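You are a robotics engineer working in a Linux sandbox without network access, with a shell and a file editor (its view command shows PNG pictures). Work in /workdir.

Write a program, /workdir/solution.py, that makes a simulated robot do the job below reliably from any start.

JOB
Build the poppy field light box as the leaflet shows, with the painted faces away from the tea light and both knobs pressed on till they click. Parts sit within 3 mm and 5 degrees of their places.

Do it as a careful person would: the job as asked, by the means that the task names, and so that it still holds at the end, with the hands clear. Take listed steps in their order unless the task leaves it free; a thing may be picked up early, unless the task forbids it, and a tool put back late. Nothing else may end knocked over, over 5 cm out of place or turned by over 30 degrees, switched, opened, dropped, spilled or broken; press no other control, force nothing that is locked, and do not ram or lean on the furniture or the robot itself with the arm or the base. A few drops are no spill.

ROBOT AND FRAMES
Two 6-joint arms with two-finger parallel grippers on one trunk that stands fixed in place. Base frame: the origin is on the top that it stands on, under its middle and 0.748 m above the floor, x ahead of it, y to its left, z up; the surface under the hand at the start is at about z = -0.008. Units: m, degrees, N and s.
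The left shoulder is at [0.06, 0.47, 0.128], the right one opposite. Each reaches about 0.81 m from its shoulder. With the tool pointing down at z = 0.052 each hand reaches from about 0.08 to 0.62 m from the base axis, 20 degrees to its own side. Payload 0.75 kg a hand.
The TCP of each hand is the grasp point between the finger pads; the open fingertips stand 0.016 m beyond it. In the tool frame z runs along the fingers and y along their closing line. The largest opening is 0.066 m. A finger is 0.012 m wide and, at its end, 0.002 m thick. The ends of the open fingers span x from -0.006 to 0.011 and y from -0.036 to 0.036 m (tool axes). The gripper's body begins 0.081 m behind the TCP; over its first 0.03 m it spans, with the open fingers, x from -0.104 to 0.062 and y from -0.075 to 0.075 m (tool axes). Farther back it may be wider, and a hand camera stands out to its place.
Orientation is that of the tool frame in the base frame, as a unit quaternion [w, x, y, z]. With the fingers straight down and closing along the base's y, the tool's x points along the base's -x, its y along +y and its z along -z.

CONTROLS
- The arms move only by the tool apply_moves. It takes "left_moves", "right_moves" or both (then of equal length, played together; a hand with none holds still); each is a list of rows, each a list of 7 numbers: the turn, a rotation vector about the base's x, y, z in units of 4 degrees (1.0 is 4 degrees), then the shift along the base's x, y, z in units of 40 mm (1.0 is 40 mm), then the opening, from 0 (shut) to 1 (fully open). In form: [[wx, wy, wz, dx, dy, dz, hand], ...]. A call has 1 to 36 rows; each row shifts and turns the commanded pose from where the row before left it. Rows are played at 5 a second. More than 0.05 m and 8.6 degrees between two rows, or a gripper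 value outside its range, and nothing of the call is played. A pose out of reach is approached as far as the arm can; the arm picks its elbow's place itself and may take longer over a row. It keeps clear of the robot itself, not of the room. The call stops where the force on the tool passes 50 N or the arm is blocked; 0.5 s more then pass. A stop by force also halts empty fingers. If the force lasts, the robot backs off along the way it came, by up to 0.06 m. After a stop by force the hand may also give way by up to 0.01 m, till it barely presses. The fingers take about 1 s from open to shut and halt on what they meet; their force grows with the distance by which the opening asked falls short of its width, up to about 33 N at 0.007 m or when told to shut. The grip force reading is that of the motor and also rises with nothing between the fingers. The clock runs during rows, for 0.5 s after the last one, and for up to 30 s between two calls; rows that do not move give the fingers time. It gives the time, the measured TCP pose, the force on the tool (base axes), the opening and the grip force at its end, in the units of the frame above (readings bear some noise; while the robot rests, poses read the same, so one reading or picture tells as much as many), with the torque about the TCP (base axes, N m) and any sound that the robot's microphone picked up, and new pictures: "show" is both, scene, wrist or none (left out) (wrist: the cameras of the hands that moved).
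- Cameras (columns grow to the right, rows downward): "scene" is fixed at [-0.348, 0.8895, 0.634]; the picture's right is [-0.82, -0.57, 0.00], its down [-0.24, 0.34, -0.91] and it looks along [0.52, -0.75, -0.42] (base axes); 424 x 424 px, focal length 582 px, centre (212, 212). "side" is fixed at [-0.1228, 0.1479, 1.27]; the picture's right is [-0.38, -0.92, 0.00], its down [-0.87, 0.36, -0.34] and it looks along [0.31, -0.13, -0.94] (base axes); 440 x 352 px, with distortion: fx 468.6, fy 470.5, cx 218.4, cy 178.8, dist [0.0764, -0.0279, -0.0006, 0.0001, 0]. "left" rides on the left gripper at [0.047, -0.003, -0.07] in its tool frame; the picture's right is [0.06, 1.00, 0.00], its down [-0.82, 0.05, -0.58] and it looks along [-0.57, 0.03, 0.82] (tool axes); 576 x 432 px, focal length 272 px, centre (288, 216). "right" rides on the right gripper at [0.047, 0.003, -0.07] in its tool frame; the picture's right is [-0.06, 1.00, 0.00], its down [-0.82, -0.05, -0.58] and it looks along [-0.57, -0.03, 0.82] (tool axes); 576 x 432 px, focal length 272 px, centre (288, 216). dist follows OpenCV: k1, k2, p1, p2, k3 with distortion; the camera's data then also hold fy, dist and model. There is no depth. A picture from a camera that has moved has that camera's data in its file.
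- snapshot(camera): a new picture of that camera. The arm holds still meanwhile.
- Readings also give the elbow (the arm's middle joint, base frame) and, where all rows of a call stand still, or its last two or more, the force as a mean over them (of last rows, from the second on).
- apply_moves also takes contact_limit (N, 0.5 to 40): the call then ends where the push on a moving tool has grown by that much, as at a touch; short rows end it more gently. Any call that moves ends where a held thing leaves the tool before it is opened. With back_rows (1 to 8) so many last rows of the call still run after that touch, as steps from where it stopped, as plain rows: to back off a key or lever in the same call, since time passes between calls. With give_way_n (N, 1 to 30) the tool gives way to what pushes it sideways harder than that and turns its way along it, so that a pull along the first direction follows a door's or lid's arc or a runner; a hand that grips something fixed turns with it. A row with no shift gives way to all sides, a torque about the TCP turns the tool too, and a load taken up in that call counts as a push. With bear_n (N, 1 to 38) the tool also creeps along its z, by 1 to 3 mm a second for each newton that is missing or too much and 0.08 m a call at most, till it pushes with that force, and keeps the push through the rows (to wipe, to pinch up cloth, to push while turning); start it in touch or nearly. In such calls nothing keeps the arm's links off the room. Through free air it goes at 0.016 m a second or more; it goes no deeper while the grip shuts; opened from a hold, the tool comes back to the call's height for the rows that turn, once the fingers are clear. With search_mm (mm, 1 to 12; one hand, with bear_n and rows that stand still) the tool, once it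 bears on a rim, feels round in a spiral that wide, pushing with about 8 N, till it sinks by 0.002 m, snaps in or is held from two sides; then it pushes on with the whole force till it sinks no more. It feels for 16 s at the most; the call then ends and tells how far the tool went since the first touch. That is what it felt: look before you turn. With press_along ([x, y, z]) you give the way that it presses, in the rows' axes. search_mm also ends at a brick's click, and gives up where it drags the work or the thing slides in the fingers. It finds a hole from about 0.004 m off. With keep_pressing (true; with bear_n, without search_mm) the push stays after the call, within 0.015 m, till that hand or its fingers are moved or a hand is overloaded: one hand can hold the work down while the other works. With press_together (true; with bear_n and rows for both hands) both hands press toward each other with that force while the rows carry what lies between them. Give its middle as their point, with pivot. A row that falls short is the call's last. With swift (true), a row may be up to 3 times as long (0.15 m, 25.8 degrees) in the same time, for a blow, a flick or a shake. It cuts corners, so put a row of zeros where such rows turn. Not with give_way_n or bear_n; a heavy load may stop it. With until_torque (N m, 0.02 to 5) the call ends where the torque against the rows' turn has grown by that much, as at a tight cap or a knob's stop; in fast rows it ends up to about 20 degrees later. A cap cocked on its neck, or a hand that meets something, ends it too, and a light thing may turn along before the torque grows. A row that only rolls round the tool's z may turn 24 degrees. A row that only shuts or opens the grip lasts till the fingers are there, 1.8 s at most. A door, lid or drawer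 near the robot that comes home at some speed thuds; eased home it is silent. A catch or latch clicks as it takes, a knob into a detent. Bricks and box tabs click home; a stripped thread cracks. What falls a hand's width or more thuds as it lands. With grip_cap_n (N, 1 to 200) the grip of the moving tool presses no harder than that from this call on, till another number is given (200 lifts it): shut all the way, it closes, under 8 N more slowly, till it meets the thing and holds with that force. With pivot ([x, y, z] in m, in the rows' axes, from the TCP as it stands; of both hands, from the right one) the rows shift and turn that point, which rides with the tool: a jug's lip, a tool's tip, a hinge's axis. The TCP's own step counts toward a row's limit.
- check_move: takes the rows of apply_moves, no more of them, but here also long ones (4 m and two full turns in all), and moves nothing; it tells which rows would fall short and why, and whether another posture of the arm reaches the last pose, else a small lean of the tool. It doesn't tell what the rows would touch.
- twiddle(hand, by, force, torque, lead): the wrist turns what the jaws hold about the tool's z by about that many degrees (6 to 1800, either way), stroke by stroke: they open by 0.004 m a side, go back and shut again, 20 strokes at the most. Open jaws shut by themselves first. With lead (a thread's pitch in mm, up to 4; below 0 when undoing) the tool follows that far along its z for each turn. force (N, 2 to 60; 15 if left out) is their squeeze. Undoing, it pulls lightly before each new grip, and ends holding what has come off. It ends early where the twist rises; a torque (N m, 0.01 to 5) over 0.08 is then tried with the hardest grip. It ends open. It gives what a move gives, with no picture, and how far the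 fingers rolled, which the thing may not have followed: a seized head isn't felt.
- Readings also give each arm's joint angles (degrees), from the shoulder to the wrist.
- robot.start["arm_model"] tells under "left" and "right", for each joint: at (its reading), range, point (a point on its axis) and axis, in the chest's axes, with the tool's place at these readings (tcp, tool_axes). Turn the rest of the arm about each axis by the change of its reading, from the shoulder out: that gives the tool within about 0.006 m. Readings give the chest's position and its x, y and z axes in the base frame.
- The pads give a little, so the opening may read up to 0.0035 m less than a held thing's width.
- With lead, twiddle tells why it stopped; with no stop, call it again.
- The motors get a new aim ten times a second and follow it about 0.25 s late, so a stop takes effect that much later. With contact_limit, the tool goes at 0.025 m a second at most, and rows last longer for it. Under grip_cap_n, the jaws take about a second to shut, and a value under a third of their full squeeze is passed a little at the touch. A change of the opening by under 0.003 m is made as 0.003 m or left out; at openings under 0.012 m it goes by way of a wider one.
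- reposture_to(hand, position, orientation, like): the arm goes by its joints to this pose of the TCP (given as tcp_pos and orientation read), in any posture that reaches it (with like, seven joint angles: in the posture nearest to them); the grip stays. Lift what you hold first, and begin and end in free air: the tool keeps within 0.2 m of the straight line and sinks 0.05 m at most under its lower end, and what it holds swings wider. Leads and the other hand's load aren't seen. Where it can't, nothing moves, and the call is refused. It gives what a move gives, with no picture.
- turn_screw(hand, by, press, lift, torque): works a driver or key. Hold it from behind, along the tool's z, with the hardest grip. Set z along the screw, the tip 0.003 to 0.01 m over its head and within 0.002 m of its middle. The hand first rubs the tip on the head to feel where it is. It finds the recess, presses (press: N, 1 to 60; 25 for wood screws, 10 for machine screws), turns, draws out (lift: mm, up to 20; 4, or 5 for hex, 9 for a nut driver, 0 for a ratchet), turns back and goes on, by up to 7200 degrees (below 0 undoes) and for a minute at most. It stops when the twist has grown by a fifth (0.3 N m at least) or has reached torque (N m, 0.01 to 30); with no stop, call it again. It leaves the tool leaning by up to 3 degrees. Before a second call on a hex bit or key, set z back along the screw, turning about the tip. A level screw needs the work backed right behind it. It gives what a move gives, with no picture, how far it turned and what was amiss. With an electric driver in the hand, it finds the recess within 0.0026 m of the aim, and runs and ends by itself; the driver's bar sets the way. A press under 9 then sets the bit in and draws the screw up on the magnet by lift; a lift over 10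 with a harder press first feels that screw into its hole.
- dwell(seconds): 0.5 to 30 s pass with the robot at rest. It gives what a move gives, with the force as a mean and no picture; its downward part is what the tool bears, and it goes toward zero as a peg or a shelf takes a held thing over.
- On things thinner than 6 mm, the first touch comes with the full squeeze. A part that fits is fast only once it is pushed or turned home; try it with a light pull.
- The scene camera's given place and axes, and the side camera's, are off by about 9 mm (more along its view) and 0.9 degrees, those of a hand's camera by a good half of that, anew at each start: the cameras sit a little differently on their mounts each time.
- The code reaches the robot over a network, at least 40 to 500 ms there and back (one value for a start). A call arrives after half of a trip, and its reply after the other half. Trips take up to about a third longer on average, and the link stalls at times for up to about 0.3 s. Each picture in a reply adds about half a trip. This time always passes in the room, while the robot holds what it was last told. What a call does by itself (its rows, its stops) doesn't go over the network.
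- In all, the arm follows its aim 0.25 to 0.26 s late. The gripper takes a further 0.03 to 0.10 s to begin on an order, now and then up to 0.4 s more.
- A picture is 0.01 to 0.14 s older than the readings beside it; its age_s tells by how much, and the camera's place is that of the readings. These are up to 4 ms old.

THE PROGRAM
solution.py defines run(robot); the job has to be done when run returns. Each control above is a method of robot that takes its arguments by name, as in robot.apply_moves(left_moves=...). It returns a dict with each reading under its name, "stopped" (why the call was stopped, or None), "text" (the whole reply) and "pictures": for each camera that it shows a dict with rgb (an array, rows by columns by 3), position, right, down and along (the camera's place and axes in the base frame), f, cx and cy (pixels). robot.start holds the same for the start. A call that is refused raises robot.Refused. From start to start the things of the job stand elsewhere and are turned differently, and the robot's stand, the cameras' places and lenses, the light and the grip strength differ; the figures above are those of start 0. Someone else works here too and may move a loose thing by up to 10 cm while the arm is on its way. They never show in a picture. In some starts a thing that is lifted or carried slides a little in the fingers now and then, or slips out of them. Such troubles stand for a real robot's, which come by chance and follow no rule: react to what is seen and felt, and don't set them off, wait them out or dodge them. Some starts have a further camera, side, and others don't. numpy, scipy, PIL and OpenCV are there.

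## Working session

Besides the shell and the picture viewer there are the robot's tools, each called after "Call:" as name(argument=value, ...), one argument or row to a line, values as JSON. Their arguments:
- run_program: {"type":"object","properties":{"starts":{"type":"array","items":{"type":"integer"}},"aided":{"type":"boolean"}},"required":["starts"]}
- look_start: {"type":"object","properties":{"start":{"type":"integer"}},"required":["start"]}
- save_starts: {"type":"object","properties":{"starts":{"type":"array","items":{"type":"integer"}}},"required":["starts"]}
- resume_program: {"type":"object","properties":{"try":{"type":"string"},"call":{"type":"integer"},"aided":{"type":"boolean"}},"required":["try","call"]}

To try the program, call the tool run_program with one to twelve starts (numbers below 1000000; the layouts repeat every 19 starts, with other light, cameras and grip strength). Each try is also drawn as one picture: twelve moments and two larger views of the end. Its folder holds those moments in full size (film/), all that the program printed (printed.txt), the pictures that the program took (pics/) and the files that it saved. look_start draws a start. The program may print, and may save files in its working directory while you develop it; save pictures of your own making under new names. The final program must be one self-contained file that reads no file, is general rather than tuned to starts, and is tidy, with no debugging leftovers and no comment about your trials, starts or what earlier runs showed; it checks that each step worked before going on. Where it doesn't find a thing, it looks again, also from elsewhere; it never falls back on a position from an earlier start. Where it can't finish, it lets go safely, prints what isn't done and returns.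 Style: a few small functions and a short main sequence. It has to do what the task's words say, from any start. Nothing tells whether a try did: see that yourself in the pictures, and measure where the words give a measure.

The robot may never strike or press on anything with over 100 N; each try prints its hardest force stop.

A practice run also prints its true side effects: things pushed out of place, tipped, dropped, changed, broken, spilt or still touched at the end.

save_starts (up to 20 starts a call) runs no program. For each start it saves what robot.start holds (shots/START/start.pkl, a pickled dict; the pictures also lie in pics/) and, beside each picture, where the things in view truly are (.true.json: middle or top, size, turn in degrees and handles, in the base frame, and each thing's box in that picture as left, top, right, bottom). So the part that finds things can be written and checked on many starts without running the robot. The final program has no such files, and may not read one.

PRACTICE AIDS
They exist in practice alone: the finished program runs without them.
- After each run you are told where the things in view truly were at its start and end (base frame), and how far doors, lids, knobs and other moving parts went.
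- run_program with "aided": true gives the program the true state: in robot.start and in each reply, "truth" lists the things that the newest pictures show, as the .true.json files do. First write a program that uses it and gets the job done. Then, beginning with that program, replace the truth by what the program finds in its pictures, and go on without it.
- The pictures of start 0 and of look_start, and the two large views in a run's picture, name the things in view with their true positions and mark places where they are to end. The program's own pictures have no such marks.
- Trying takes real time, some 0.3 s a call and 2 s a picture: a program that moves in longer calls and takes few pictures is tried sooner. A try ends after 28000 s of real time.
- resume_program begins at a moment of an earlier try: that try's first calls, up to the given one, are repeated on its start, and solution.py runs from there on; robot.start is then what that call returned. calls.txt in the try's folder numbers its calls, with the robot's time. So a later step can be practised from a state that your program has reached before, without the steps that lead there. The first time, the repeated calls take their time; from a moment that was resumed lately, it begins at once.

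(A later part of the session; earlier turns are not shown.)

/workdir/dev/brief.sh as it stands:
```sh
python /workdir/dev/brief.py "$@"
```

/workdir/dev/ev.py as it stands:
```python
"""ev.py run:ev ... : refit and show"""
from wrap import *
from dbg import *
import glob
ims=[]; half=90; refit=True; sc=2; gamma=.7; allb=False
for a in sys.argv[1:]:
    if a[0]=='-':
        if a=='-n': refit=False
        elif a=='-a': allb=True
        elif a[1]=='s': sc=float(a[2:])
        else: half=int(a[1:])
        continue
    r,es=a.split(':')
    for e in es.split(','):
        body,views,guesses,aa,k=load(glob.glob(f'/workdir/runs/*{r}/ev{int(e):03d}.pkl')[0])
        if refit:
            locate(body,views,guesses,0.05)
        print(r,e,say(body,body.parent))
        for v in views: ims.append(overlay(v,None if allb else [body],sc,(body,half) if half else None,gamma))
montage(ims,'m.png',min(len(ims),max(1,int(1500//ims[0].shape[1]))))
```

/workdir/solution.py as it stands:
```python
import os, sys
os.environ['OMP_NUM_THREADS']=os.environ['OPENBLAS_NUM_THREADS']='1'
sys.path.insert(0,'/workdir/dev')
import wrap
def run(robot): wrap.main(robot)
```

Call:
run_program(
  starts=[34,45,47,48,50,51,52,53,55,61],
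  aided=true,
)

```text
start 34: the program ran to its end; ended at 1149 s after 473 calls; force stops 0; side effects: none; picture: runs/025_start34/film.png
truly, at the start (base frame, m): grooved base middle [0.249, -0.006, 0.059], turned -108.0 degrees; green grass panel middle [0.401, 0.202, 0.053], turned -92.0 degrees; red poppy panel middle [0.293, 0.206, 0.053], turned -92.0 degrees; yellow wheat panel middle [0.437, 0.201, 0.053], turned -92.0 degrees; purple hill panel middle [0.365, 0.204, 0.053], turned -92.0 degrees; blue sky panel middle [0.329, 0.205, 0.053], turned -92.0 degrees; side wall middle [0.414, -0.178, 0.047], turned -95.0 degrees; side wall middle [0.409, -0.23, 0.047], turned -95.0 degrees; case roof middle [0.271, -0.248, 0.015], turned -95.0 degrees; electric tea light middle [0.422, -0.276, 0.021], turned 158.0 degrees; dark wooden knob middle [0.37, -0.285, 0.015], turned -95.0 degrees; dark wooden knob middle [0.385, -0.356, 0.012], turned -22.0 degrees; cut-out board middle [0.365, 0.204, 0.006], turned -92.0 degrees; light box leaflet middle [0.602, -0.038, 0.129], turned -95.0 degrees; case parts board middle [0.339, -0.254, 0.005], turned -95.0 degrees; napkin middle [0.415, -0.473, 0.024], its own corners [[0.439, -0.396, -0.001], [0.508, -0.531, 0.004], [0.371, -0.572, -0.003], [0.289, -0.416, -0.003]], 31% lying open
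truly, at the end (base frame, m): grooved base middle [0.249, -0.006, 0.059], turned -108.0 degrees; green grass panel middle [0.187, 0.014, 0.055], turned -108.0 degrees; red poppy panel middle [0.207, 0.009, 0.055], turned -108.0 degrees; yellow wheat panel middle [0.226, 0.002, 0.055], turned -108.0 degrees; blue sky panel middle [0.264, -0.01, 0.055], turned -108.0 degrees; side wall middle [0.25, 0.078, 0.061], turned 72.0 degrees; side wall middle [0.201, -0.074, 0.061], turned -108.0 degrees; case roof middle [0.226, 0.003, 0.118], turned 71.0 degrees; electric tea light middle [0.302, -0.023, 0.023], turned 49.0 degrees; dark wooden knob middle [0.25, 0.078, 0.125], turned 58.0 degrees; dark wooden knob middle [0.201, -0.074, 0.125], turned -167.0 degrees; case parts board middle [0.339, -0.254, 0.005], turned -95.0 degrees; yellow t-shirt middle [0.474, 0.412, 0.019], its own corners (two of the hem, then the upper outer ends) [[0.442, 0.367, -0.002], [0.418, 0.43, -0.002], [0.45, 0.462, -0.003], [0.534, 0.327, -0.002]], the middle of its top edge [0.469, 0.441, 0.026], 29% lying open; napkin middle [0.415, -0.473, 0.024], its own corners [[0.439, -0.396, -0.001], [0.508, -0.531, 0.004], [0.371, -0.572, -0.003], [0.289, -0.416, -0.003]], 30% lying open; cut-out board middle [0.363, 0.204, 0.006], turned -92.0 degrees; light box leaflet middle [0.602, -0.038, 0.129], turned -95.0 degrees
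RESULT te1.8 bl1.4 pu1.3 ye1.3 re1.7 gr1.0 si0.8 si1.0 ro1.8 kn1.0 kn1.2  clicks 2
calls 473 pics 127 sim 1149 real 1263 cpu 106

start 45: the program ran to its end; ended at 983 s after 406 calls; force stops 0; side effects: none; picture: runs/025_start45/film.png
truly, at the start (base frame, m): grooved base middle [0.224, 0.042, 0.053], turned -13.0 degrees; green grass panel middle [0.251, 0.258, 0.046], turned -89.0 degrees; red poppy panel middle [0.143, 0.255, 0.046], turned -89.0 degrees; yellow wheat panel middle [0.287, 0.259, 0.046], turned -89.0 degrees; purple hill panel middle [0.215, 0.257, 0.046], turned -89.0 degrees; blue sky panel middle [0.179, 0.256, 0.046], turned -89.0 degrees; side wall middle [0.321, -0.132, 0.04], turned -87.0 degrees; side wall middle [0.323, -0.184, 0.04], turned -87.0 degrees; case roof middle [0.188, -0.219, 0.009], turned -87.0 degrees; electric tea light middle [0.343, -0.285, 0.015], turned -173.0 degrees; dark wooden knob middle [0.273, -0.229, 0.006], turned -176.0 degrees; dark wooden knob middle [0.294, -0.297, 0.009], turned -87.0 degrees; light box leaflet middle [0.49, 0.031, 0.123], turned -87.0 degrees; case parts board middle [0.256, -0.216, -0.002], turned -87.0 degrees; cut-out board middle [0.215, 0.257, -0.001], turned -89.0 degrees; napkin middle [0.362, -0.423, 0.018], its own corners [[0.374, -0.344, -0.008], [0.462, -0.469, -0.003], [0.331, -0.527, -0.01], [0.229, -0.384, -0.009]], 31% lying open
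truly, at the end (base frame, m): grooved base middle [0.224, 0.043, 0.053], turned -13.0 degrees; green grass panel middle [0.209, -0.021, 0.048], turned -13.0 degrees; blue sky panel middle [0.226, 0.057, 0.048], turned -12.0 degrees; side wall middle [0.14, 0.036, 0.054], turned -13.0 degrees; side wall middle [0.296, 0.0, 0.054], turned 169.0 degrees; case roof middle [0.218, 0.019, 0.111], turned -13.0 degrees; electric tea light middle [0.235, 0.096, 0.017], turned 174.0 degrees; dark wooden knob middle [0.296, 0.001, 0.119], turned -31.0 degrees; dark wooden knob middle [0.14, 0.035, 0.119], turned 101.0 degrees; napkin middle [0.362, -0.423, 0.018], its own corners [[0.374, -0.344, -0.008], [0.462, -0.469, -0.003], [0.331, -0.527, -0.01], [0.229, -0.384, -0.009]], 31% lying open; yellow t-shirt middle [0.301, 0.461, 0.012], its own corners (two of the hem, then the upper outer ends) [[0.276, 0.413, -0.008], [0.243, 0.472, -0.008], [0.27, 0.508, -0.009], [0.372, 0.386, -0.009]], the middle of its top edge [0.292, 0.49, 0.02], 29% lying open; cut-out board middle [0.216, 0.257, -0.001], turned -89.0 degrees; case parts board middle [0.256, -0.217, -0.002], turned -88.0 degrees; light box leaflet middle [0.49, 0.031, 0.123], turned -87.0 degrees
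RESULT te1.4 bl1.5 pu0.9 ye0.7 re0.9 gr0.8 si0.8 si0.8 ro0.5 kn2.0 kn1.1  clicks 2
calls 406 pics 102 sim 983 real 1110 cpu 68

start 47: the program ran to its end; ended at 1099 s after 443 calls; force stops 0; side effects: none; picture: runs/025_start47/film.png
truly, at the start (base frame, m): grooved base middle [0.226, 0.017, 0.06], turned -83.0 degrees; green grass panel middle [0.249, 0.233, 0.053], turned -92.0 degrees; red poppy panel middle [0.141, 0.237, 0.053], turned -92.0 degrees; yellow wheat panel middle [0.285, 0.232, 0.053], turned -92.0 degrees; purple hill panel middle [0.213, 0.235, 0.053], turned -92.0 degrees; blue sky panel middle [0.177, 0.236, 0.053], turned -92.0 degrees; side wall middle [0.328, -0.14, 0.047], turned -86.0 degrees; side wall middle [0.332, -0.192, 0.047], turned -86.0 degrees; case roof middle [0.199, -0.232, 0.015], turned -86.0 degrees; electric tea light middle [0.364, -0.275, 0.021], turned -86.0 degrees; dark wooden knob middle [0.309, -0.283, 0.012], turned -109.0 degrees; dark wooden knob middle [0.284, -0.323, 0.012], turned 53.0 degrees; light box leaflet middle [0.492, 0.028, 0.129], turned -86.0 degrees; case parts board middle [0.266, -0.227, 0.005], turned -86.0 degrees; cut-out board middle [0.213, 0.235, 0.006], turned -92.0 degrees; napkin middle [0.379, -0.43, 0.024], its own corners [[0.388, -0.35, -0.001], [0.48, -0.472, 0.004], [0.352, -0.535, -0.003], [0.244, -0.395, -0.003]], 31% lying open
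truly, at the end (base frame, m): grooved base middle [0.226, 0.018, 0.06], turned -83.0 degrees; green grass panel middle [0.162, 0.011, 0.055], turned -84.0 degrees; red poppy panel middle [0.182, 0.013, 0.055], turned -83.0 degrees; yellow wheat panel middle [0.202, 0.015, 0.055], turned -83.0 degrees; blue sky panel middle [0.241, 0.02, 0.055], turned -83.0 degrees; side wall middle [0.193, 0.095, 0.061], turned -83.0 degrees; side wall middle [0.211, -0.065, 0.061], turned 96.0 degrees; case roof middle [0.202, 0.014, 0.118], turned -83.0 degrees; electric tea light middle [0.28, 0.024, 0.023], turned 133.0 degrees; dark wooden knob middle [0.192, 0.094, 0.125], turned -21.0 degrees; dark wooden knob middle [0.211, -0.065, 0.125], turned -63.0 degrees; napkin middle [0.379, -0.43, 0.024], its own corners [[0.388, -0.35, -0.001], [0.48, -0.472, 0.004], [0.352, -0.535, -0.003], [0.244, -0.395, -0.003]], 31% lying open; yellow t-shirt middle [0.288, 0.452, 0.019], its own corners (two of the hem, then the upper outer ends) [[0.264, 0.402, -0.002], [0.229, 0.46, -0.002], [0.256, 0.497, -0.002], [0.362, 0.379, -0.002]], the middle of its top edge [0.278, 0.48, 0.027], 29% lying open; case parts board middle [0.267, -0.227, 0.005], turned -86.0 degrees; cut-out board middle [0.213, 0.235, 0.006], turned -92.0 degrees; light box leaflet middle [0.492, 0.028, 0.129], turned -86.0 degrees
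RESULT te1.8 bl0.2 pu1.4 ye0.8 re0.8 gr1.1 si1.7 si0.6 ro1.3 kn0.7 kn0.6  clicks 2
calls 443 pics 114 sim 1099 real 1195 cpu 84

start 48: the program ran to its end; ended at 1181 s after 450 calls; force stops 0; side effects: none; picture: runs/025_start48/film.png
truly, at the start (base frame, m): grooved base middle [0.217, 0.009, 0.06], turned -90.0 degrees; green grass panel middle [0.256, 0.24, 0.053], turned -90.0 degrees; red poppy panel middle [0.148, 0.24, 0.053], turned -90.0 degrees; yellow wheat panel middle [0.292, 0.241, 0.053], turned -90.0 degrees; purple hill panel middle [0.22, 0.24, 0.053], turned -90.0 degrees; blue sky panel middle [0.184, 0.24, 0.053], turned -90.0 degrees; side wall middle [0.321, -0.144, 0.047], turned -87.0 degrees; side wall middle [0.324, -0.196, 0.047], turned -87.0 degrees; case roof middle [0.19, -0.233, 0.016], turned -87.0 degrees; electric tea light middle [0.365, -0.246, 0.022], turned -72.0 degrees; dark wooden knob middle [0.293, -0.256, 0.016], turned -87.0 degrees; dark wooden knob middle [0.308, -0.325, 0.013], turned 32.0 degrees; light box leaflet middle [0.49, 0.059, 0.13], turned -87.0 degrees; case parts board middle [0.258, -0.23, 0.005], turned -87.0 degrees; cut-out board middle [0.22, 0.24, 0.006], turned -90.0 degrees; napkin middle [0.364, -0.436, 0.025], its own corners [[0.376, -0.356, -0.001], [0.464, -0.481, 0.004], [0.334, -0.54, -0.003], [0.231, -0.397, -0.002]], 31% lying open
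truly, at the end (base frame, m): grooved base middle [0.217, 0.008, 0.06], turned -89.0 degrees; green grass panel middle [0.152, 0.007, 0.055], turned -89.0 degrees; red poppy panel middle [0.172, 0.007, 0.055], turned -89.0 degrees; yellow wheat panel middle [0.192, 0.009, 0.055], turned -89.0 degrees; purple hill panel middle [0.212, 0.008, 0.055], turned -89.0 degrees; blue sky panel middle [0.232, 0.009, 0.055], turned -89.0 degrees; side wall middle [0.191, 0.089, 0.061], turned -89.0 degrees; side wall middle [0.193, -0.073, 0.061], turned -89.0 degrees; case roof middle [0.193, 0.008, 0.118], turned -89.0 degrees; electric tea light middle [0.271, 0.009, 0.024], turned -141.0 degrees; dark wooden knob middle [0.191, 0.088, 0.126], turned 162.0 degrees; dark wooden knob middle [0.193, -0.072, 0.126], turned 30.0 degrees; napkin middle [0.364, -0.436, 0.025], its own corners [[0.376, -0.356, -0.001], [0.464, -0.481, 0.005], [0.334, -0.54, -0.003], [0.231, -0.397, -0.002]], 30% lying open; yellow t-shirt middle [0.298, 0.448, 0.019], its own corners (two of the hem, then the upper outer ends) [[0.273, 0.399, -0.001], [0.24, 0.458, -0.001], [0.267, 0.495, -0.002], [0.37, 0.373, -0.002]], the middle of its top edge [0.289, 0.477, 0.027], 29% lying open; case parts board middle [0.258, -0.23, 0.005], turned -87.0 degrees; cut-out board middle [0.22, 0.24, 0.006], turned -90.0 degrees
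RESULT te0.7 bl0.7 pu0.1 ye1.4 re0.2 gr0.1 si1.5 si0.7 ro1.1 kn1.2 kn1.2  clicks 2
calls 450 pics 119 sim 1181 real 1331 cpu 104

start 50: the program ran to its end; ended at 1081 s after 455 calls; force stops 0; side effects: none; picture: runs/025_start50/film.png
truly, at the start (base frame, m): grooved base middle [0.271, 0.036, 0.053], turned -95.0 degrees; green grass panel middle [0.243, 0.244, 0.046], turned -84.0 degrees; red poppy panel middle [0.136, 0.233, 0.046], turned -84.0 degrees; yellow wheat panel middle [0.279, 0.248, 0.046], turned -84.0 degrees; purple hill panel middle [0.208, 0.241, 0.046], turned -84.0 degrees; blue sky panel middle [0.172, 0.237, 0.046], turned -84.0 degrees; side wall middle [0.334, -0.118, 0.041], turned -84.0 degrees; side wall middle [0.339, -0.17, 0.041], turned -84.0 degrees; case roof middle [0.207, -0.214, 0.009], turned -84.0 degrees; electric tea light middle [0.378, -0.223, 0.015], turned 0.0 degrees; dark wooden knob middle [0.312, -0.231, 0.009], turned -84.0 degrees; dark wooden knob middle [0.304, -0.292, 0.006], turned -129.0 degrees; case parts board middle [0.275, -0.207, -0.002], turned -84.0 degrees; light box leaflet middle [0.495, 0.046, 0.123], turned -83.0 degrees; cut-out board middle [0.208, 0.241, -0.001], turned -84.0 degrees; napkin middle [0.393, -0.407, 0.018], its own corners [[0.4, -0.326, -0.008], [0.495, -0.446, -0.002], [0.369, -0.512, -0.01], [0.258, -0.376, -0.009]], 31% lying open
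truly, at the end (base frame, m): grooved base middle [0.271, 0.033, 0.053], turned -94.0 degrees; green grass panel middle [0.206, 0.038, 0.048], turned -94.0 degrees; red poppy panel middle [0.226, 0.035, 0.048], turned -94.0 degrees; yellow wheat panel middle [0.246, 0.035, 0.048], turned -94.0 degrees; purple hill panel middle [0.266, 0.034, 0.048], turned -94.0 degrees; blue sky panel middle [0.286, 0.032, 0.048], turned -94.0 degrees; side wall middle [0.251, 0.115, 0.055], turned -94.0 degrees; side wall middle [0.241, -0.046, 0.055], turned -94.0 degrees; case roof middle [0.247, 0.035, 0.111], turned 86.0 degrees; electric tea light middle [0.324, 0.029, 0.017], turned -116.0 degrees; dark wooden knob middle [0.251, 0.114, 0.119], turned 23.0 degrees; dark wooden knob middle [0.24, -0.045, 0.119], turned -31.0 degrees; napkin middle [0.393, -0.407, 0.018], its own corners [[0.4, -0.326, -0.008], [0.495, -0.446, -0.002], [0.369, -0.512, -0.01], [0.258, -0.376, -0.009]], 31% lying open; yellow t-shirt middle [0.278, 0.472, 0.012], its own corners (two of the hem, then the upper outer ends) [[0.256, 0.422, -0.008], [0.219, 0.479, -0.008], [0.244, 0.517, -0.009], [0.354, 0.401, -0.009]], the middle of its top edge [0.267, 0.5, 0.02], 29% lying open; case parts board middle [0.274, -0.207, -0.002], turned -84.0 degrees; cut-out board middle [0.208, 0.241, -0.001], turned -84.0 degrees
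RESULT te1.1 bl0.1 pu0.7 ye0.3 re1.1 gr0.5 si1.1 si1.3 ro1.0 kn1.3 kn1.1  clicks 2
calls 455 pics 119 sim 1080 real 1232 cpu 79

start 51: the program ran to its end; ended at 1262 s after 514 calls; force stops 0; side effects: none; picture: runs/025_start51/film.png
truly, at the start (base frame, m): grooved base middle [0.272, 0.019, 0.058], turned -173.0 degrees; green grass panel middle [0.287, 0.223, 0.051], turned -92.0 degrees; red poppy panel middle [0.179, 0.226, 0.051], turned -92.0 degrees; yellow wheat panel middle [0.323, 0.222, 0.051], turned -92.0 degrees; purple hill panel middle [0.251, 0.224, 0.051], turned -92.0 degrees; blue sky panel middle [0.215, 0.225, 0.051], turned -92.0 degrees; side wall middle [0.328, -0.148, 0.045], turned -92.0 degrees; side wall middle [0.327, -0.2, 0.045], turned -92.0 degrees; case roof middle [0.19, -0.226, 0.013], turned -92.0 degrees; electric tea light middle [0.324, -0.27, 0.019], turned 46.0 degrees; dark wooden knob middle [0.329, -0.326, 0.01], turned 21.0 degrees; dark wooden knob middle [0.266, -0.317, 0.01], turned -143.0 degrees; case parts board middle [0.258, -0.228, 0.003], turned -92.0 degrees; light box leaflet middle [0.511, 0.022, 0.127], turned -91.0 degrees; cut-out board middle [0.251, 0.224, 0.004], turned -92.0 degrees; napkin middle [0.348, -0.442, 0.022], its own corners [[0.367, -0.363, -0.003], [0.445, -0.494, 0.002], [0.311, -0.543, -0.005], [0.219, -0.393, -0.005]], 31% lying open
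truly, at the end (base frame, m): grooved base middle [0.271, 0.019, 0.058], turned -173.0 degrees; green grass panel middle [0.263, 0.084, 0.053], turned -173.0 degrees; red poppy panel middle [0.266, 0.064, 0.053], turned -173.0 degrees; yellow wheat panel middle [0.268, 0.044, 0.053], turned -173.0 degrees; purple hill panel middle [0.271, 0.025, 0.053], turned -173.0 degrees; blue sky panel middle [0.273, 0.005, 0.053], turned -173.0 degrees; side wall middle [0.348, 0.053, 0.059], turned 7.0 degrees; side wall middle [0.189, 0.035, 0.059], turned -174.0 degrees; case roof middle [0.268, 0.045, 0.116], turned 7.0 degrees; electric tea light middle [0.277, -0.035, 0.021], turned -109.0 degrees; dark wooden knob middle [0.189, 0.035, 0.123], turned 34.0 degrees; dark wooden knob middle [0.348, 0.054, 0.123], turned -94.0 degrees; napkin middle [0.348, -0.442, 0.022], its own corners [[0.367, -0.363, -0.003], [0.445, -0.494, 0.002], [0.311, -0.543, -0.005], [0.219, -0.393, -0.005]], 31% lying open; yellow t-shirt middle [0.351, 0.445, 0.017], its own corners (two of the hem, then the upper outer ends) [[0.322, 0.398, -0.004], [0.294, 0.459, -0.004], [0.323, 0.493, -0.004], [0.417, 0.364, -0.004]], the middle of its top edge [0.344, 0.474, 0.025], 29% lying open; cut-out board middle [0.251, 0.224, 0.004], turned -92.0 degrees; case parts board middle [0.258, -0.229, 0.003], turned -92.0 degrees
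RESULT te1.8 bl0.9 pu1.2 ye0.2 re0.6 gr0.5 si0.9 si1.1 ro1.2 kn0.8 kn1.0  clicks 2
calls 514 pics 121 sim 1261 real 1413 cpu 82

start 52: the program ran to its end; ended at 1066 s after 427 calls; force stops 0; side effects: none; picture: runs/025_start52/film.png
truly, at the start (base frame, m): grooved base middle [0.278, 0.036, 0.061], turned -101.0 degrees; green grass panel middle [0.32, 0.262, 0.054], turned -90.0 degrees; red poppy panel middle [0.212, 0.261, 0.054], turned -90.0 degrees; yellow wheat panel middle [0.356, 0.262, 0.054], turned -90.0 degrees; purple hill panel middle [0.284, 0.262, 0.054], turned -90.0 degrees; blue sky panel middle [0.248, 0.261, 0.054], turned -90.0 degrees; side wall middle [0.371, -0.121, 0.048], turned -89.0 degrees; side wall middle [0.371, -0.173, 0.048], turned -89.0 degrees; case roof middle [0.236, -0.204, 0.016], turned -89.0 degrees; electric tea light middle [0.376, -0.293, 0.022], turned -166.0 degrees; dark wooden knob middle [0.327, -0.209, 0.013], turned 110.0 degrees; dark wooden knob middle [0.327, -0.303, 0.013], turned -4.0 degrees; case parts board middle [0.304, -0.203, 0.006], turned -89.0 degrees; light box leaflet middle [0.546, 0.036, 0.131], turned -89.0 degrees; cut-out board middle [0.284, 0.262, 0.007], turned -90.0 degrees; napkin middle [0.402, -0.414, 0.025], its own corners [[0.417, -0.334, 0.0], [0.501, -0.462, 0.005], [0.368, -0.516, -0.002], [0.271, -0.37, -0.001]], 31% lying open
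truly, at the end (base frame, m): grooved base middle [0.278, 0.032, 0.061], turned -101.0 degrees; green grass panel middle [0.214, 0.045, 0.056], turned -101.0 degrees; red poppy panel middle [0.234, 0.041, 0.056], turned -101.0 degrees; yellow wheat panel middle [0.253, 0.036, 0.056], turned -101.0 degrees; blue sky panel middle [0.293, 0.03, 0.056], turned -101.0 degrees; side wall middle [0.268, 0.116, 0.062], turned 79.0 degrees; side wall middle [0.238, -0.041, 0.062], turned 79.0 degrees; case roof middle [0.253, 0.036, 0.119], turned -101.0 degrees; electric tea light middle [0.33, 0.022, 0.024], turned -47.0 degrees; dark wooden knob middle [0.268, 0.116, 0.126], turned -118.0 degrees; dark wooden knob middle [0.238, -0.042, 0.126], turned -85.0 degrees; napkin middle [0.402, -0.414, 0.025], its own corners [[0.417, -0.334, 0.0], [0.501, -0.462, 0.005], [0.368, -0.516, -0.002], [0.27, -0.369, -0.001]], 31% lying open; cut-out board middle [0.284, 0.262, 0.007], turned -90.0 degrees; yellow t-shirt middle [0.371, 0.473, 0.02], its own corners (two of the hem, then the upper outer ends) [[0.344, 0.425, -0.001], [0.313, 0.485, 0.0], [0.341, 0.52, -0.001], [0.439, 0.395, -0.001]], the middle of its top edge [0.363, 0.502, 0.028], 29% lying open; case parts board middle [0.304, -0.203, 0.006], turned -89.0 degrees; light box leaflet middle [0.546, 0.036, 0.131], turned -89.0 degrees
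RESULT te2.0 bl0.9 pu1.0 ye0.9 re0.4 gr0.6 si1.0 si0.8 ro0.9 kn1.0 kn0.3  clicks 2
calls 427 pics 110 sim 1065 real 1200 cpu 76

start 53: the program ran to its end; ended at 1162 s after 452 calls; force stops 0; side effects: none; picture: runs/025_start53/film.png
truly, at the start (base frame, m): grooved base middle [0.249, -0.006, 0.059], turned -108.0 degrees; green grass panel middle [0.401, 0.202, 0.053], turned -92.0 degrees; red poppy panel middle [0.293, 0.206, 0.053], turned -92.0 degrees; yellow wheat panel middle [0.437, 0.201, 0.053], turned -92.0 degrees; purple hill panel middle [0.365, 0.204, 0.053], turned -92.0 degrees; blue sky panel middle [0.329, 0.205, 0.053], turned -92.0 degrees; side wall middle [0.414, -0.178, 0.047], turned -95.0 degrees; side wall middle [0.409, -0.23, 0.047], turned -95.0 degrees; case roof middle [0.271, -0.248, 0.015], turned -95.0 degrees; electric tea light middle [0.422, -0.276, 0.021], turned 158.0 degrees; dark wooden knob middle [0.37, -0.285, 0.015], turned -95.0 degrees; dark wooden knob middle [0.385, -0.356, 0.012], turned -22.0 degrees; case parts board middle [0.339, -0.254, 0.005], turned -95.0 degrees; cut-out board middle [0.365, 0.204, 0.006], turned -92.0 degrees; light box leaflet middle [0.602, -0.038, 0.129], turned -95.0 degrees; napkin middle [0.415, -0.473, 0.024], its own corners [[0.439, -0.396, -0.001], [0.508, -0.531, 0.004], [0.371, -0.572, -0.003], [0.289, -0.416, -0.003]], 31% lying open
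truly, at the end (base frame, m): grooved base middle [0.25, -0.004, 0.059], turned -108.0 degrees; green grass panel middle [0.188, 0.017, 0.055], turned -108.0 degrees; red poppy panel middle [0.208, 0.011, 0.055], turned -108.0 degrees; yellow wheat panel middle [0.227, 0.005, 0.055], turned -108.0 degrees; purple hill panel middle [0.246, -0.002, 0.055], turned -108.0 degrees; side wall middle [0.251, 0.08, 0.061], turned -108.0 degrees; side wall middle [0.201, -0.072, 0.061], turned -108.0 degrees; case roof middle [0.227, 0.005, 0.118], turned -108.0 degrees; electric tea light middle [0.302, -0.02, 0.023], turned -128.0 degrees; dark wooden knob middle [0.251, 0.08, 0.125], turned 176.0 degrees; dark wooden knob middle [0.202, -0.072, 0.125], turned 8.0 degrees; case parts board middle [0.339, -0.254, 0.005], turned -95.0 degrees; yellow t-shirt middle [0.474, 0.412, 0.019], its own corners (two of the hem, then the upper outer ends) [[0.442, 0.367, -0.002], [0.418, 0.43, -0.002], [0.45, 0.462, -0.003], [0.534, 0.327, -0.002]], the middle of its top edge [0.469, 0.441, 0.026], 29% lying open; napkin middle [0.415, -0.473, 0.024], its own corners [[0.439, -0.396, -0.001], [0.508, -0.531, 0.004], [0.371, -0.572, -0.003], [0.289, -0.416, -0.003]], 30% lying open; cut-out board middle [0.362, 0.204, 0.006], turned -92.0 degrees; light box leaflet middle [0.602, -0.038, 0.129], turned -95.0 degrees
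RESULT te1.1 bl1.2 pu1.3 ye1.8 re1.7 gr1.4 si0.8 si1.0 ro1.8 kn1.0 kn1.2  clicks 2
calls 452 pics 115 sim 1161 real 1269 cpu 95

start 55: the program ran to its end; ended at 989 s after 421 calls; force stops 0; side effects: none; picture: runs/025_start55/film.png
truly, at the start (base frame, m): grooved base middle [0.293, -0.039, 0.059], turned -95.0 degrees; green grass panel middle [0.342, 0.179, 0.053], turned -89.0 degrees; red poppy panel middle [0.234, 0.177, 0.053], turned -89.0 degrees; yellow wheat panel middle [0.378, 0.18, 0.053], turned -89.0 degrees; purple hill panel middle [0.306, 0.178, 0.053], turned -89.0 degrees; blue sky panel middle [0.27, 0.178, 0.053], turned -89.0 degrees; side wall middle [0.389, -0.191, 0.047], turned -89.0 degrees; side wall middle [0.39, -0.243, 0.047], turned -89.0 degrees; case roof middle [0.254, -0.275, 0.015], turned -89.0 degrees; electric tea light middle [0.417, -0.327, 0.021], turned -89.0 degrees; dark wooden knob middle [0.356, -0.301, 0.015], turned -89.0 degrees; dark wooden knob middle [0.355, -0.36, 0.012], turned -110.0 degrees; cut-out board middle [0.306, 0.178, 0.006], turned -89.0 degrees; light box leaflet middle [0.563, -0.033, 0.129], turned -89.0 degrees; napkin middle [0.421, -0.484, 0.024], its own corners [[0.436, -0.404, -0.001], [0.52, -0.532, 0.004], [0.388, -0.587, -0.003], [0.29, -0.44, -0.003]], 31% lying open; case parts board middle [0.322, -0.274, 0.005], turned -89.0 degrees
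truly, at the end (base frame, m): grooved base middle [0.292, -0.039, 0.059], turned -95.0 degrees; green grass panel middle [0.228, -0.032, 0.055], turned -95.0 degrees; red poppy panel middle [0.248, -0.034, 0.055], turned -95.0 degrees; yellow wheat panel middle [0.268, -0.036, 0.055], turned -95.0 degrees; purple hill panel middle [0.288, -0.038, 0.055], turned -95.0 degrees; blue sky panel middle [0.307, -0.04, 0.055], turned -95.0 degrees; side wall middle [0.274, 0.043, 0.061], turned -96.0 degrees; side wall middle [0.26, -0.116, 0.061], turned 85.0 degrees; case roof middle [0.268, -0.037, 0.118], turned 85.0 degrees; electric tea light middle [0.346, -0.044, 0.023], turned -63.0 degrees; dark wooden knob middle [0.275, 0.043, 0.125], turned 179.0 degrees; dark wooden knob middle [0.26, -0.116, 0.125], turned -37.0 degrees; yellow t-shirt middle [0.387, 0.402, 0.019], its own corners (two of the hem, then the upper outer ends) [[0.36, 0.354, -0.002], [0.329, 0.414, -0.002], [0.357, 0.45, -0.003], [0.455, 0.325, -0.002]], the middle of its top edge [0.379, 0.431, 0.026], 29% lying open; case parts board middle [0.322, -0.273, 0.005], turned -89.0 degrees; napkin middle [0.421, -0.484, 0.024], its own corners [[0.436, -0.404, -0.001], [0.52, -0.532, 0.004], [0.388, -0.587, -0.003], [0.29, -0.44, -0.003]], 31% lying open; cut-out board middle [0.306, 0.178, 0.006], turned -89.0 degrees
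RESULT te0.7 bl1.0 pu1.5 ye1.6 re1.7 gr1.8 si0.8 si0.9 ro1.4 kn1.4 kn1.1  clicks 2
calls 421 pics 108 sim 988 real 1102 cpu 63

start 61: the program ran to its end; ended at 1112 s after 444 calls; force stops 0; side effects: none; picture: runs/025_start61/film.png
truly, at the start (base frame, m): grooved base middle [0.184, 0.004, 0.055], turned -167.0 degrees; green grass panel middle [0.294, 0.211, 0.048], turned -95.0 degrees; red poppy panel middle [0.186, 0.22, 0.048], turned -95.0 degrees; yellow wheat panel middle [0.33, 0.208, 0.048], turned -95.0 degrees; purple hill panel middle [0.258, 0.214, 0.048], turned -95.0 degrees; blue sky panel middle [0.222, 0.217, 0.048], turned -95.0 degrees; side wall middle [0.31, -0.164, 0.042], turned -95.0 degrees; side wall middle [0.306, -0.216, 0.042], turned -95.0 degrees; case roof middle [0.168, -0.235, 0.01], turned -95.0 degrees; electric tea light middle [0.338, -0.289, 0.016], turned 30.0 degrees; dark wooden knob middle [0.266, -0.289, 0.007], turned 160.0 degrees; dark wooden knob middle [0.26, -0.25, 0.007], turned 112.0 degrees; light box leaflet middle [0.499, -0.025, 0.124], turned -95.0 degrees; cut-out board middle [0.258, 0.214, 0.001], turned -95.0 degrees; case parts board middle [0.236, -0.24, 0.0], turned -95.0 degrees; napkin middle [0.314, -0.459, 0.019], its own corners [[0.337, -0.381, -0.006], [0.407, -0.516, -0.001], [0.271, -0.558, -0.008], [0.187, -0.403, -0.007]], 31% lying open
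truly, at the end (base frame, m): grooved base middle [0.182, 0.005, 0.055], turned -167.0 degrees; green grass panel middle [0.168, 0.069, 0.05], turned -167.0 degrees; red poppy panel middle [0.172, 0.05, 0.05], turned -167.0 degrees; yellow wheat panel middle [0.178, 0.03, 0.05], turned -167.0 degrees; purple hill panel middle [0.181, 0.01, 0.05], turned -167.0 degrees; blue sky panel middle [0.186, -0.009, 0.05], turned -167.0 degrees; side wall middle [0.255, 0.048, 0.056], turned 13.0 degrees; side wall middle [0.099, 0.012, 0.056], turned -167.0 degrees; case roof middle [0.176, 0.029, 0.113], turned 13.0 degrees; electric tea light middle [0.195, -0.047, 0.018], turned -176.0 degrees; dark wooden knob middle [0.255, 0.047, 0.12], turned -51.0 degrees; dark wooden knob middle [0.099, 0.012, 0.12], turned -48.0 degrees; yellow t-shirt middle [0.366, 0.426, 0.014], its own corners (two of the hem, then the upper outer ends) [[0.335, 0.381, -0.007], [0.31, 0.444, -0.007], [0.341, 0.476, -0.007], [0.427, 0.342, -0.007]], the middle of its top edge [0.361, 0.456, 0.022], 29% lying open; napkin middle [0.314, -0.459, 0.019], its own corners [[0.337, -0.381, -0.006], [0.407, -0.516, -0.001], [0.271, -0.558, -0.008], [0.187, -0.403, -0.007]], 31% lying open; case parts board middle [0.236, -0.241, 0.0], turned -95.0 degrees; cut-out board middle [0.258, 0.214, 0.001], turned -95.0 degrees
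RESULT te2.0 bl0.9 pu0.2 ye1.7 re1.2 gr0.9 si1.0 si0.9 ro0.5 kn0.8 kn0.9  clicks 2
calls 444 pics 113 sim 1112 real 1270 cpu 81
```

```bash
cd /workdir; rm -rf src_v7; cp -r src src_v7; cp dev/prog.py solution.py; bash dev/brief.sh 025 900
```

```text
== 34 <009 side 0.44 n0> <019 base 0.55 n500> <032 side 0.38 n0> <047 panel 0.59 n2> <049 panel 0.62 n0> | 0te@70 r0 | 1bl@97 l10 | 2pu@122 l10 n3 n3! R | 3ye@166 l0 | 4re@194 l0 | 5gr@220 l0 {LEAN gr2} | 6si@249 r0>table l0 {LEAN re3} | 7si@300 r0 | 8ro@332 TOUCH red panel LEANS [-1,0,0,0,0] r0 | 9kn@381 r20 n3! R <300 knob 0.56 n30> P1 T | 10kn@419 r3>table <316 knob 0.57 n10> r50 P1 T END RESULT te1.8 bl1.4 pu1.3 ye1.3 re1.7 gr1.0 si0.8 si1.0 ro1.8 kn1.0 kn1.2  clicks 2 
== 45 | 0te@46 r20 n2 n3 | 1bl@79 l20 | 2pu@107 l10 n2 | 3ye@135 l0 n2 | 4re@163 l20 n2 n2 | 5gr@195 l10 n2 | 6si@228 r10 n3 | 7si@268 r10 {LEAN re2} | 8ro@302 LEANS [0,0,0,1,0] r10 n2 | 9kn@334 r0 P1 T | 10kn@364 r60 n3! R n3 P1 T END RESULT te1.4 bl1.5 pu0.9 ye0.7 re0.9 gr0.8 si0.8 si0.8 ro0.5 kn2.0 kn1.1  clicks 2 
== 47 | 0te@43 r0 | 1bl@69 l10 | 2pu@100 l10 n2 | 3ye@134 l0 | 4re@162 l10 | 5gr@192 l0 | 6si@219 r10>table l20 | 7si@273 r0 {LEAN ye4} | 8ro@306 TOUCH yellow panel LEANS [0,0,0,0,0] r0 | 9kn@353 r50 n3 n3! R n2 P1 T | 10kn@392 r7>table <284 knob 0.00 n6> r50 P1 T END RESULT te1.8 bl0.2 pu1.4 ye0.8 re0.8 gr1.1 si1.7 si0.6 ro1.3 kn0.7 kn0.6  clicks 2 
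== 48 <038 knob 0.63 n0> <045 knob 0.63 n0> <053 knob 0.17 n0> | 0te@52 r0 {62 no free way for the left arm} | 1bl@81 l10 | 2pu@112 l10 | 3ye@144 l0 <131 yellow 0.56 n61> | 4re@173 l10 | 5gr@201 l0 | 6si@228 r10>table l10 n3! R n2 <204 side 0.61 n79> <205 base 0.53 n13, 99> | 7si@291 r0 | 8ro@325 LEANS [0,0,0,0,0] r0 | 9kn@355 r20 P1 T | 10kn@384 r7>table <275 knob 0.00 n7> <276 knob 0.00 n7> <277 knob 0.00 n7> {404 the knob is not seen in the hand} r7>table l50 P1 T END RESULT te0.7 bl0.7 pu0.1 ye1.4 re0.2 gr0.1 si1.5 si0.7 ro1.1 kn1.2 kn1.2  clicks 2 
== 50 | 0te@47 r10 n2 | 1bl@74 l10 | 2pu@101 l10 n2 12.7/-1.9 R <102 purple 0.61 n58, 46> n3! R n3! R {146 the purple panel does not go in} l10 | 3ye@167 l0 | 4re@195 l10 {LEAN re2} | 5gr@223 l0 | 6si@250 r0>table l0 {LEAN re3} | 7si@303 r0 | 8ro@333 TOUCH red panel LEANS [0,0,0,0,0] r0 | 9kn@378 r20 P2 F TOUCH knob P2 T | 10kn@423 r50 n2 P2 T END RESULT te1.1 bl0.1 pu0.7 ye0.3 re1.1 gr0.5 si1.1 si1.3 ro1.0 kn1.3 kn1.1  clicks 2 
== 51 <041 knob 0.43 n0> | 0te@48 r0 n2 n3 | 1bl@78 l10 n3 | 2pu@112 l0 {LEAN pu3} | 3ye@143 l0 {LEAN pu3} | 4re@172 l10 | 5gr@203 l0 n3! R | 6si@244 r30 <177 base 0.62 n153> <178 base 0.61 n153> <179 base 0.21 n162> {278 the base has moved} <184 base 0.66 n376> r30 {LEAN pu4} | 7si@320 r10 | 8ro@355 TOUCH purple panel LEANS [0,0,0,0,0] r10 n3 | 9kn@409 r50 n3 P2 F TOUCH knob P1 T | 10kn@463 r50 n2 <316 knob 0.45 n20> P2 F TOUCH knob P2 T END RESULT te1.8 bl0.9 pu1.2 ye0.2 re0.6 gr0.5 si0.9 si1.1 ro1.2 kn0.8 kn1.0  clicks 2 
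== 52 <032 leaflet 0.34 n54> | 0te@45 r10 n3 | 1bl@76 l10 | 2pu@106 l0 | 3ye@134 l0 | 4re@164 l10 | 5gr@193 l0 1.3/2.6 | 6si@220 r0>table l0 | 7si@274 r0 | 8ro@307 LEANS [0,0,0,0,0] r10 | 9kn@337 r50 n3 n2 P3 T | 10kn@369 r3>table r50 n3 P4 T END RESULT te2.0 bl0.9 pu1.0 ye0.9 re0.4 gr0.6 si1.0 si0.8 ro0.9 kn1.0 kn0.3  clicks 2 
== 53 <009 side 0.60 n92> | 0te@46 r0 n2 n3 | 1bl@74 l10 {84 no free way for the right arm} n2 n2 n2 | 2pu@104 l10 | 3ye@129 l0 | 4re@159 l0 | 5gr@190 l0 | 6si@218 r10>table n3 l0 | 7si@280 r0 | 8ro@316 LEANS [0,0,1,0,0] r0 n3 0.3/2.5 | 9kn@351 r20 P1 T | 10kn@380 r3>table <287 knob 0.00 n6> <288 knob 0.00 n6> <289 knob 0.00 n6> {399 the knob is not seen in the hand} r3>table l50 P1 T END RESULT te1.1 bl1.2 pu1.3 ye1.8 re1.7 gr1.4 si0.8 si1.0 ro1.8 kn1.0 kn1.2  clicks 2 
== 55 | 0te@42 r0 | 1bl@69 l20 | 2pu@100 l20 | 3ye@130 l10 n2 n2 | 4re@162 l10 | 5gr@190 l10 n2 | 6si@220 r40 | 7si@257 r0 | 8ro@292 LEANS [0,0,0,0,0] r10 n2 | 9kn@324 r10 n2 P1 F TOUCH knob P2 T | 10kn@366 r50 P2 F TOUCH knob P3 T END RESULT te0.7 bl1.0 pu1.5 ye1.6 re1.7 gr1.8 si0.8 si0.9 ro1.4 kn1.4 kn1.1  clicks 2 
== 61 | 0te@45 r0 | 1bl@70 l10 | 2pu@98 l0 | 3ye@126 l0 | 4re@154 l10 | 5gr@181 l0 n2 | 6si@211 r20 <143 base 0.57 n163> <144 base 0.57 n163> <145 base 0.51 n172> {241 the base has moved} <150 base 0.69 n408> r20 <173 side 0.61 n115> | 7si@279 r30 <194 base 0.55 n160> <195 base 0.57 n160> <196 base 0.46 n171> {309 the base has moved} r30 | 8ro@344 LEANS [1,1,1,1,1] r10 | 9kn@378 r50 <260 knob 0.57 n28> n2 P3 T | 10kn@409 r50 P3 T END RESULT te2.0 bl0.9 pu0.2 ye1.7 re1.2 gr0.9 si1.0 si0.9 ro0.5 kn0.8 kn0.9  clicks 2 
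```

```bash
cd /workdir/dev; OMP_NUM_THREADS=1 python ev.py -0 -s1.25 025_start51:177 025_start61:143,194 025_start48:205; sed -n '/STEP 2/,/STEP 3/p' ../runs/025_start50/dev.txt | grep -v "travel\|settle" | cut -c1-140 | head -50
```

```text
025_start51 177 base [275.9  14.6   0. ] yaw -173.4 tilt 0.0 match 0.62
025_start61 143 base [180.    4.1   0. ] yaw -166.1 tilt 0.0 match 0.56
025_start61 194 base [180.    5.1   0. ] yaw -166.1 tilt 0.0 match 0.56
025_start48 205 base [218.6  11.4   0. ] yaw -89.5 tilt 0.0 match 0.47
STEP 2 c101 purple panel
PLAN c101 purple panel left tilt 10/10 base [ 0. -5.  8.]
  ev086 c104 l  ok  panel rack [214.4 240.4  -0. ] yaw -84.2 tilt 0.0 match 0.92 on table n [86] S0 0.1s
  ev087 c104 l  ok  purple panel [-0.2  0.4  6.3] yaw 0.0 tilt 0.3 match 0.83 on panel rack n [82] S0 0.0s
 squeeze c107 0 -> 3.1 F 23.9
  ev088 c113 r  ok  base [277.3  35.6  -0. ] yaw -94.5 tilt 0.0 match 0.90 on table n [215] S0 0.1s
  ev089 c113 r  ok  purple panel [-37.3  -0.2  95.5] yaw -179.8 tilt 170.0 match 0.86 on left tool n [76] S0 0.0s
  ev090 c113 r  ok  purple panel [-37.5  -0.2  95.5] yaw -179.8 tilt 170.0 match 0.86 on left tool n [76] S0 0.0s
 measure c113 in base [  1.   -4.5 158.8] in tool [-37.3  -0.2  95.5]
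 BIAS panel 0 -0.8 -0.5 0.2
 lower c113 z159.2 err [ 1.   0.5 -0.5] [-0.   0.2 -0.1]
 lower c114 z29.7 err [-0.7  0.2 -0.6] [ 0.2 -0.1  0.2]
  ev091 c116 r+l  ok  base [277.2  35.7  -0. ] yaw -94.5 tilt 0.0 match 0.88 on table n [206, 175] S0 0.3s
  ev092 c116 r+l  ok  base [277.2  35.7  -0. ] yaw -94.5 tilt 0.0 match 0.88 on table n [206, 175] S0 0.1s
  ev093 c116 r+l  ok  purple panel [-36.9  -0.2  95.5] yaw -179.7 tilt 170.1 match 0.90 on left tool n [61, 43] S0 0.1s
  ev094 c116 r+l  ok  purple panel [-36.9  -0.2  95.5] yaw -179.7 tilt 170.1 match 0.90 on left tool n [61, 43] S0 0.1s
 measure c116 in base [-2.8 -4.9 29.3] in tool [-36.9  -0.2  95.5]
 BIAS panel 1 -0.4 0.0 -0.2
 lower c117 z27.7 err [ 0.3  0.1 -0.8] [ 0.  -0.   0.1]
 lower c118 z19.5 err [ 0.7 -0.5  0.7] [-0.  -0.2  0. ]
 lower c120 z19.5 err [-1.1  0.3  0.8] [-0.1 -0.   0.1]
 NUDGE 2 True
 lower c121 z14.5 err [-0.4 -0.5  0.2] [-0.2  0.2  0.1]
 lower c122 z8.3 err [-0.1 -1.   0.2] [-0.2  0.2  0. ]
  ev095 c123 r  ok  base [277.3  35.4  -0. ] yaw -94.5 tilt 0.0 match 0.88 on table n [211] S0 0.1s
  ev096 c123 r  ok  base [277.3  35.4  -0. ] yaw -94.5 tilt 0.0 match 0.89 on table n [211] S0 0.1s
  ev097 c123 r  ok  purple panel [-36.5  -0.2  95.8] yaw -179.7 tilt 170.3 match 0.78 on left tool n [54] S0 0.0s
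  ev098 c123 r  ok  purple panel [-37.1  -0.   98.8] yaw -179.7 tilt 170.2 match 0.81 on left tool n [55] S0 0.0s
  ev099 c123 r  ok  purple panel [-35.2  11.7  98.4] yaw -178.4 tilt 167.5 match 0.92 on left tool n [52] S0 0.0s
 measure c123 in base [-2.6  5.8  6. ] in tool [-35.2  11.7  98.4]
 BIAS panel 0 2.0 -4.6 3.4
 OFFSET c123 purple panel aside 12.7 above -1.9
 RETRY
 lower c125 z29.7 err [ 0.2 -0.6  0.5] [-0.2 -0.1 -0.1]
  ev100 c127 r+l  ok  base [277.3  35.5  -0. ] yaw -94.5 tilt 0.0 match 0.88 on table n [203, 182] S0 0.3s
  ev101 c127 r+l  ok  base [277.3  35.5  -0. ] yaw -94.5 tilt 0.0 match 0.88 on table n [203, 182] S0 0.1s
  ev102 c127 r+l  BAD purple panel [-35.1  11.6  98.4] yaw -178.4 tilt 167.5 match 0.61 on left tool n [58, 46] S0 0.1s
  ev103 c127 r+l  ok  purple panel [-37.2   9.1  94.8] yaw -179.0 tilt 168.9 match 0.78 on left tool n [59, 46] S0 0.1s
  ev104 c127 r+l  ok  purple panel [-37.3   9.1  94.8] yaw -179.0 tilt 168.9 match 0.81 on left tool n [60, 46] S0 0.1s
 measure c127 in base [ 1.6 -7.6 33.3] in tool [-37.2   9.1  94.8]
 BIAS panel 1 -0.8 -3.8 -0.2
 lower c128 z27.7 err [ 0.5 -0.  -0. ] [ 0.2 -0.  -0. ]
 lower c129 z19.5 err [-0.7  0.5 -0.6] [-0.  0. -0.]
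 lower c130 z19.5 err [-0.4  1.1  0.7] [ 0.1 -0.   0.1]
 lower c133 z14.5 err [2.8 2.7 4.3] [ 0.5 -1.1 -0.3]
 NUDGE 3 False
 RETRY
 lower c135 z29.7 err [-0.3  0.   0.6] [-0.2 -0.1 -0.1]
  ev105 c137 r+l  ok  base [277.2  35.5  -0. ] yaw -94.5 tilt 0.0 match 0.90 on table n [205, 183] S0 0.3s
  ev106 c137 r+l  ok  purple panel [-36.    9.4  94.5] yaw -179.0 tilt 169.5 match 0.77 on left tool n [58, 45] S0 0.1s
```

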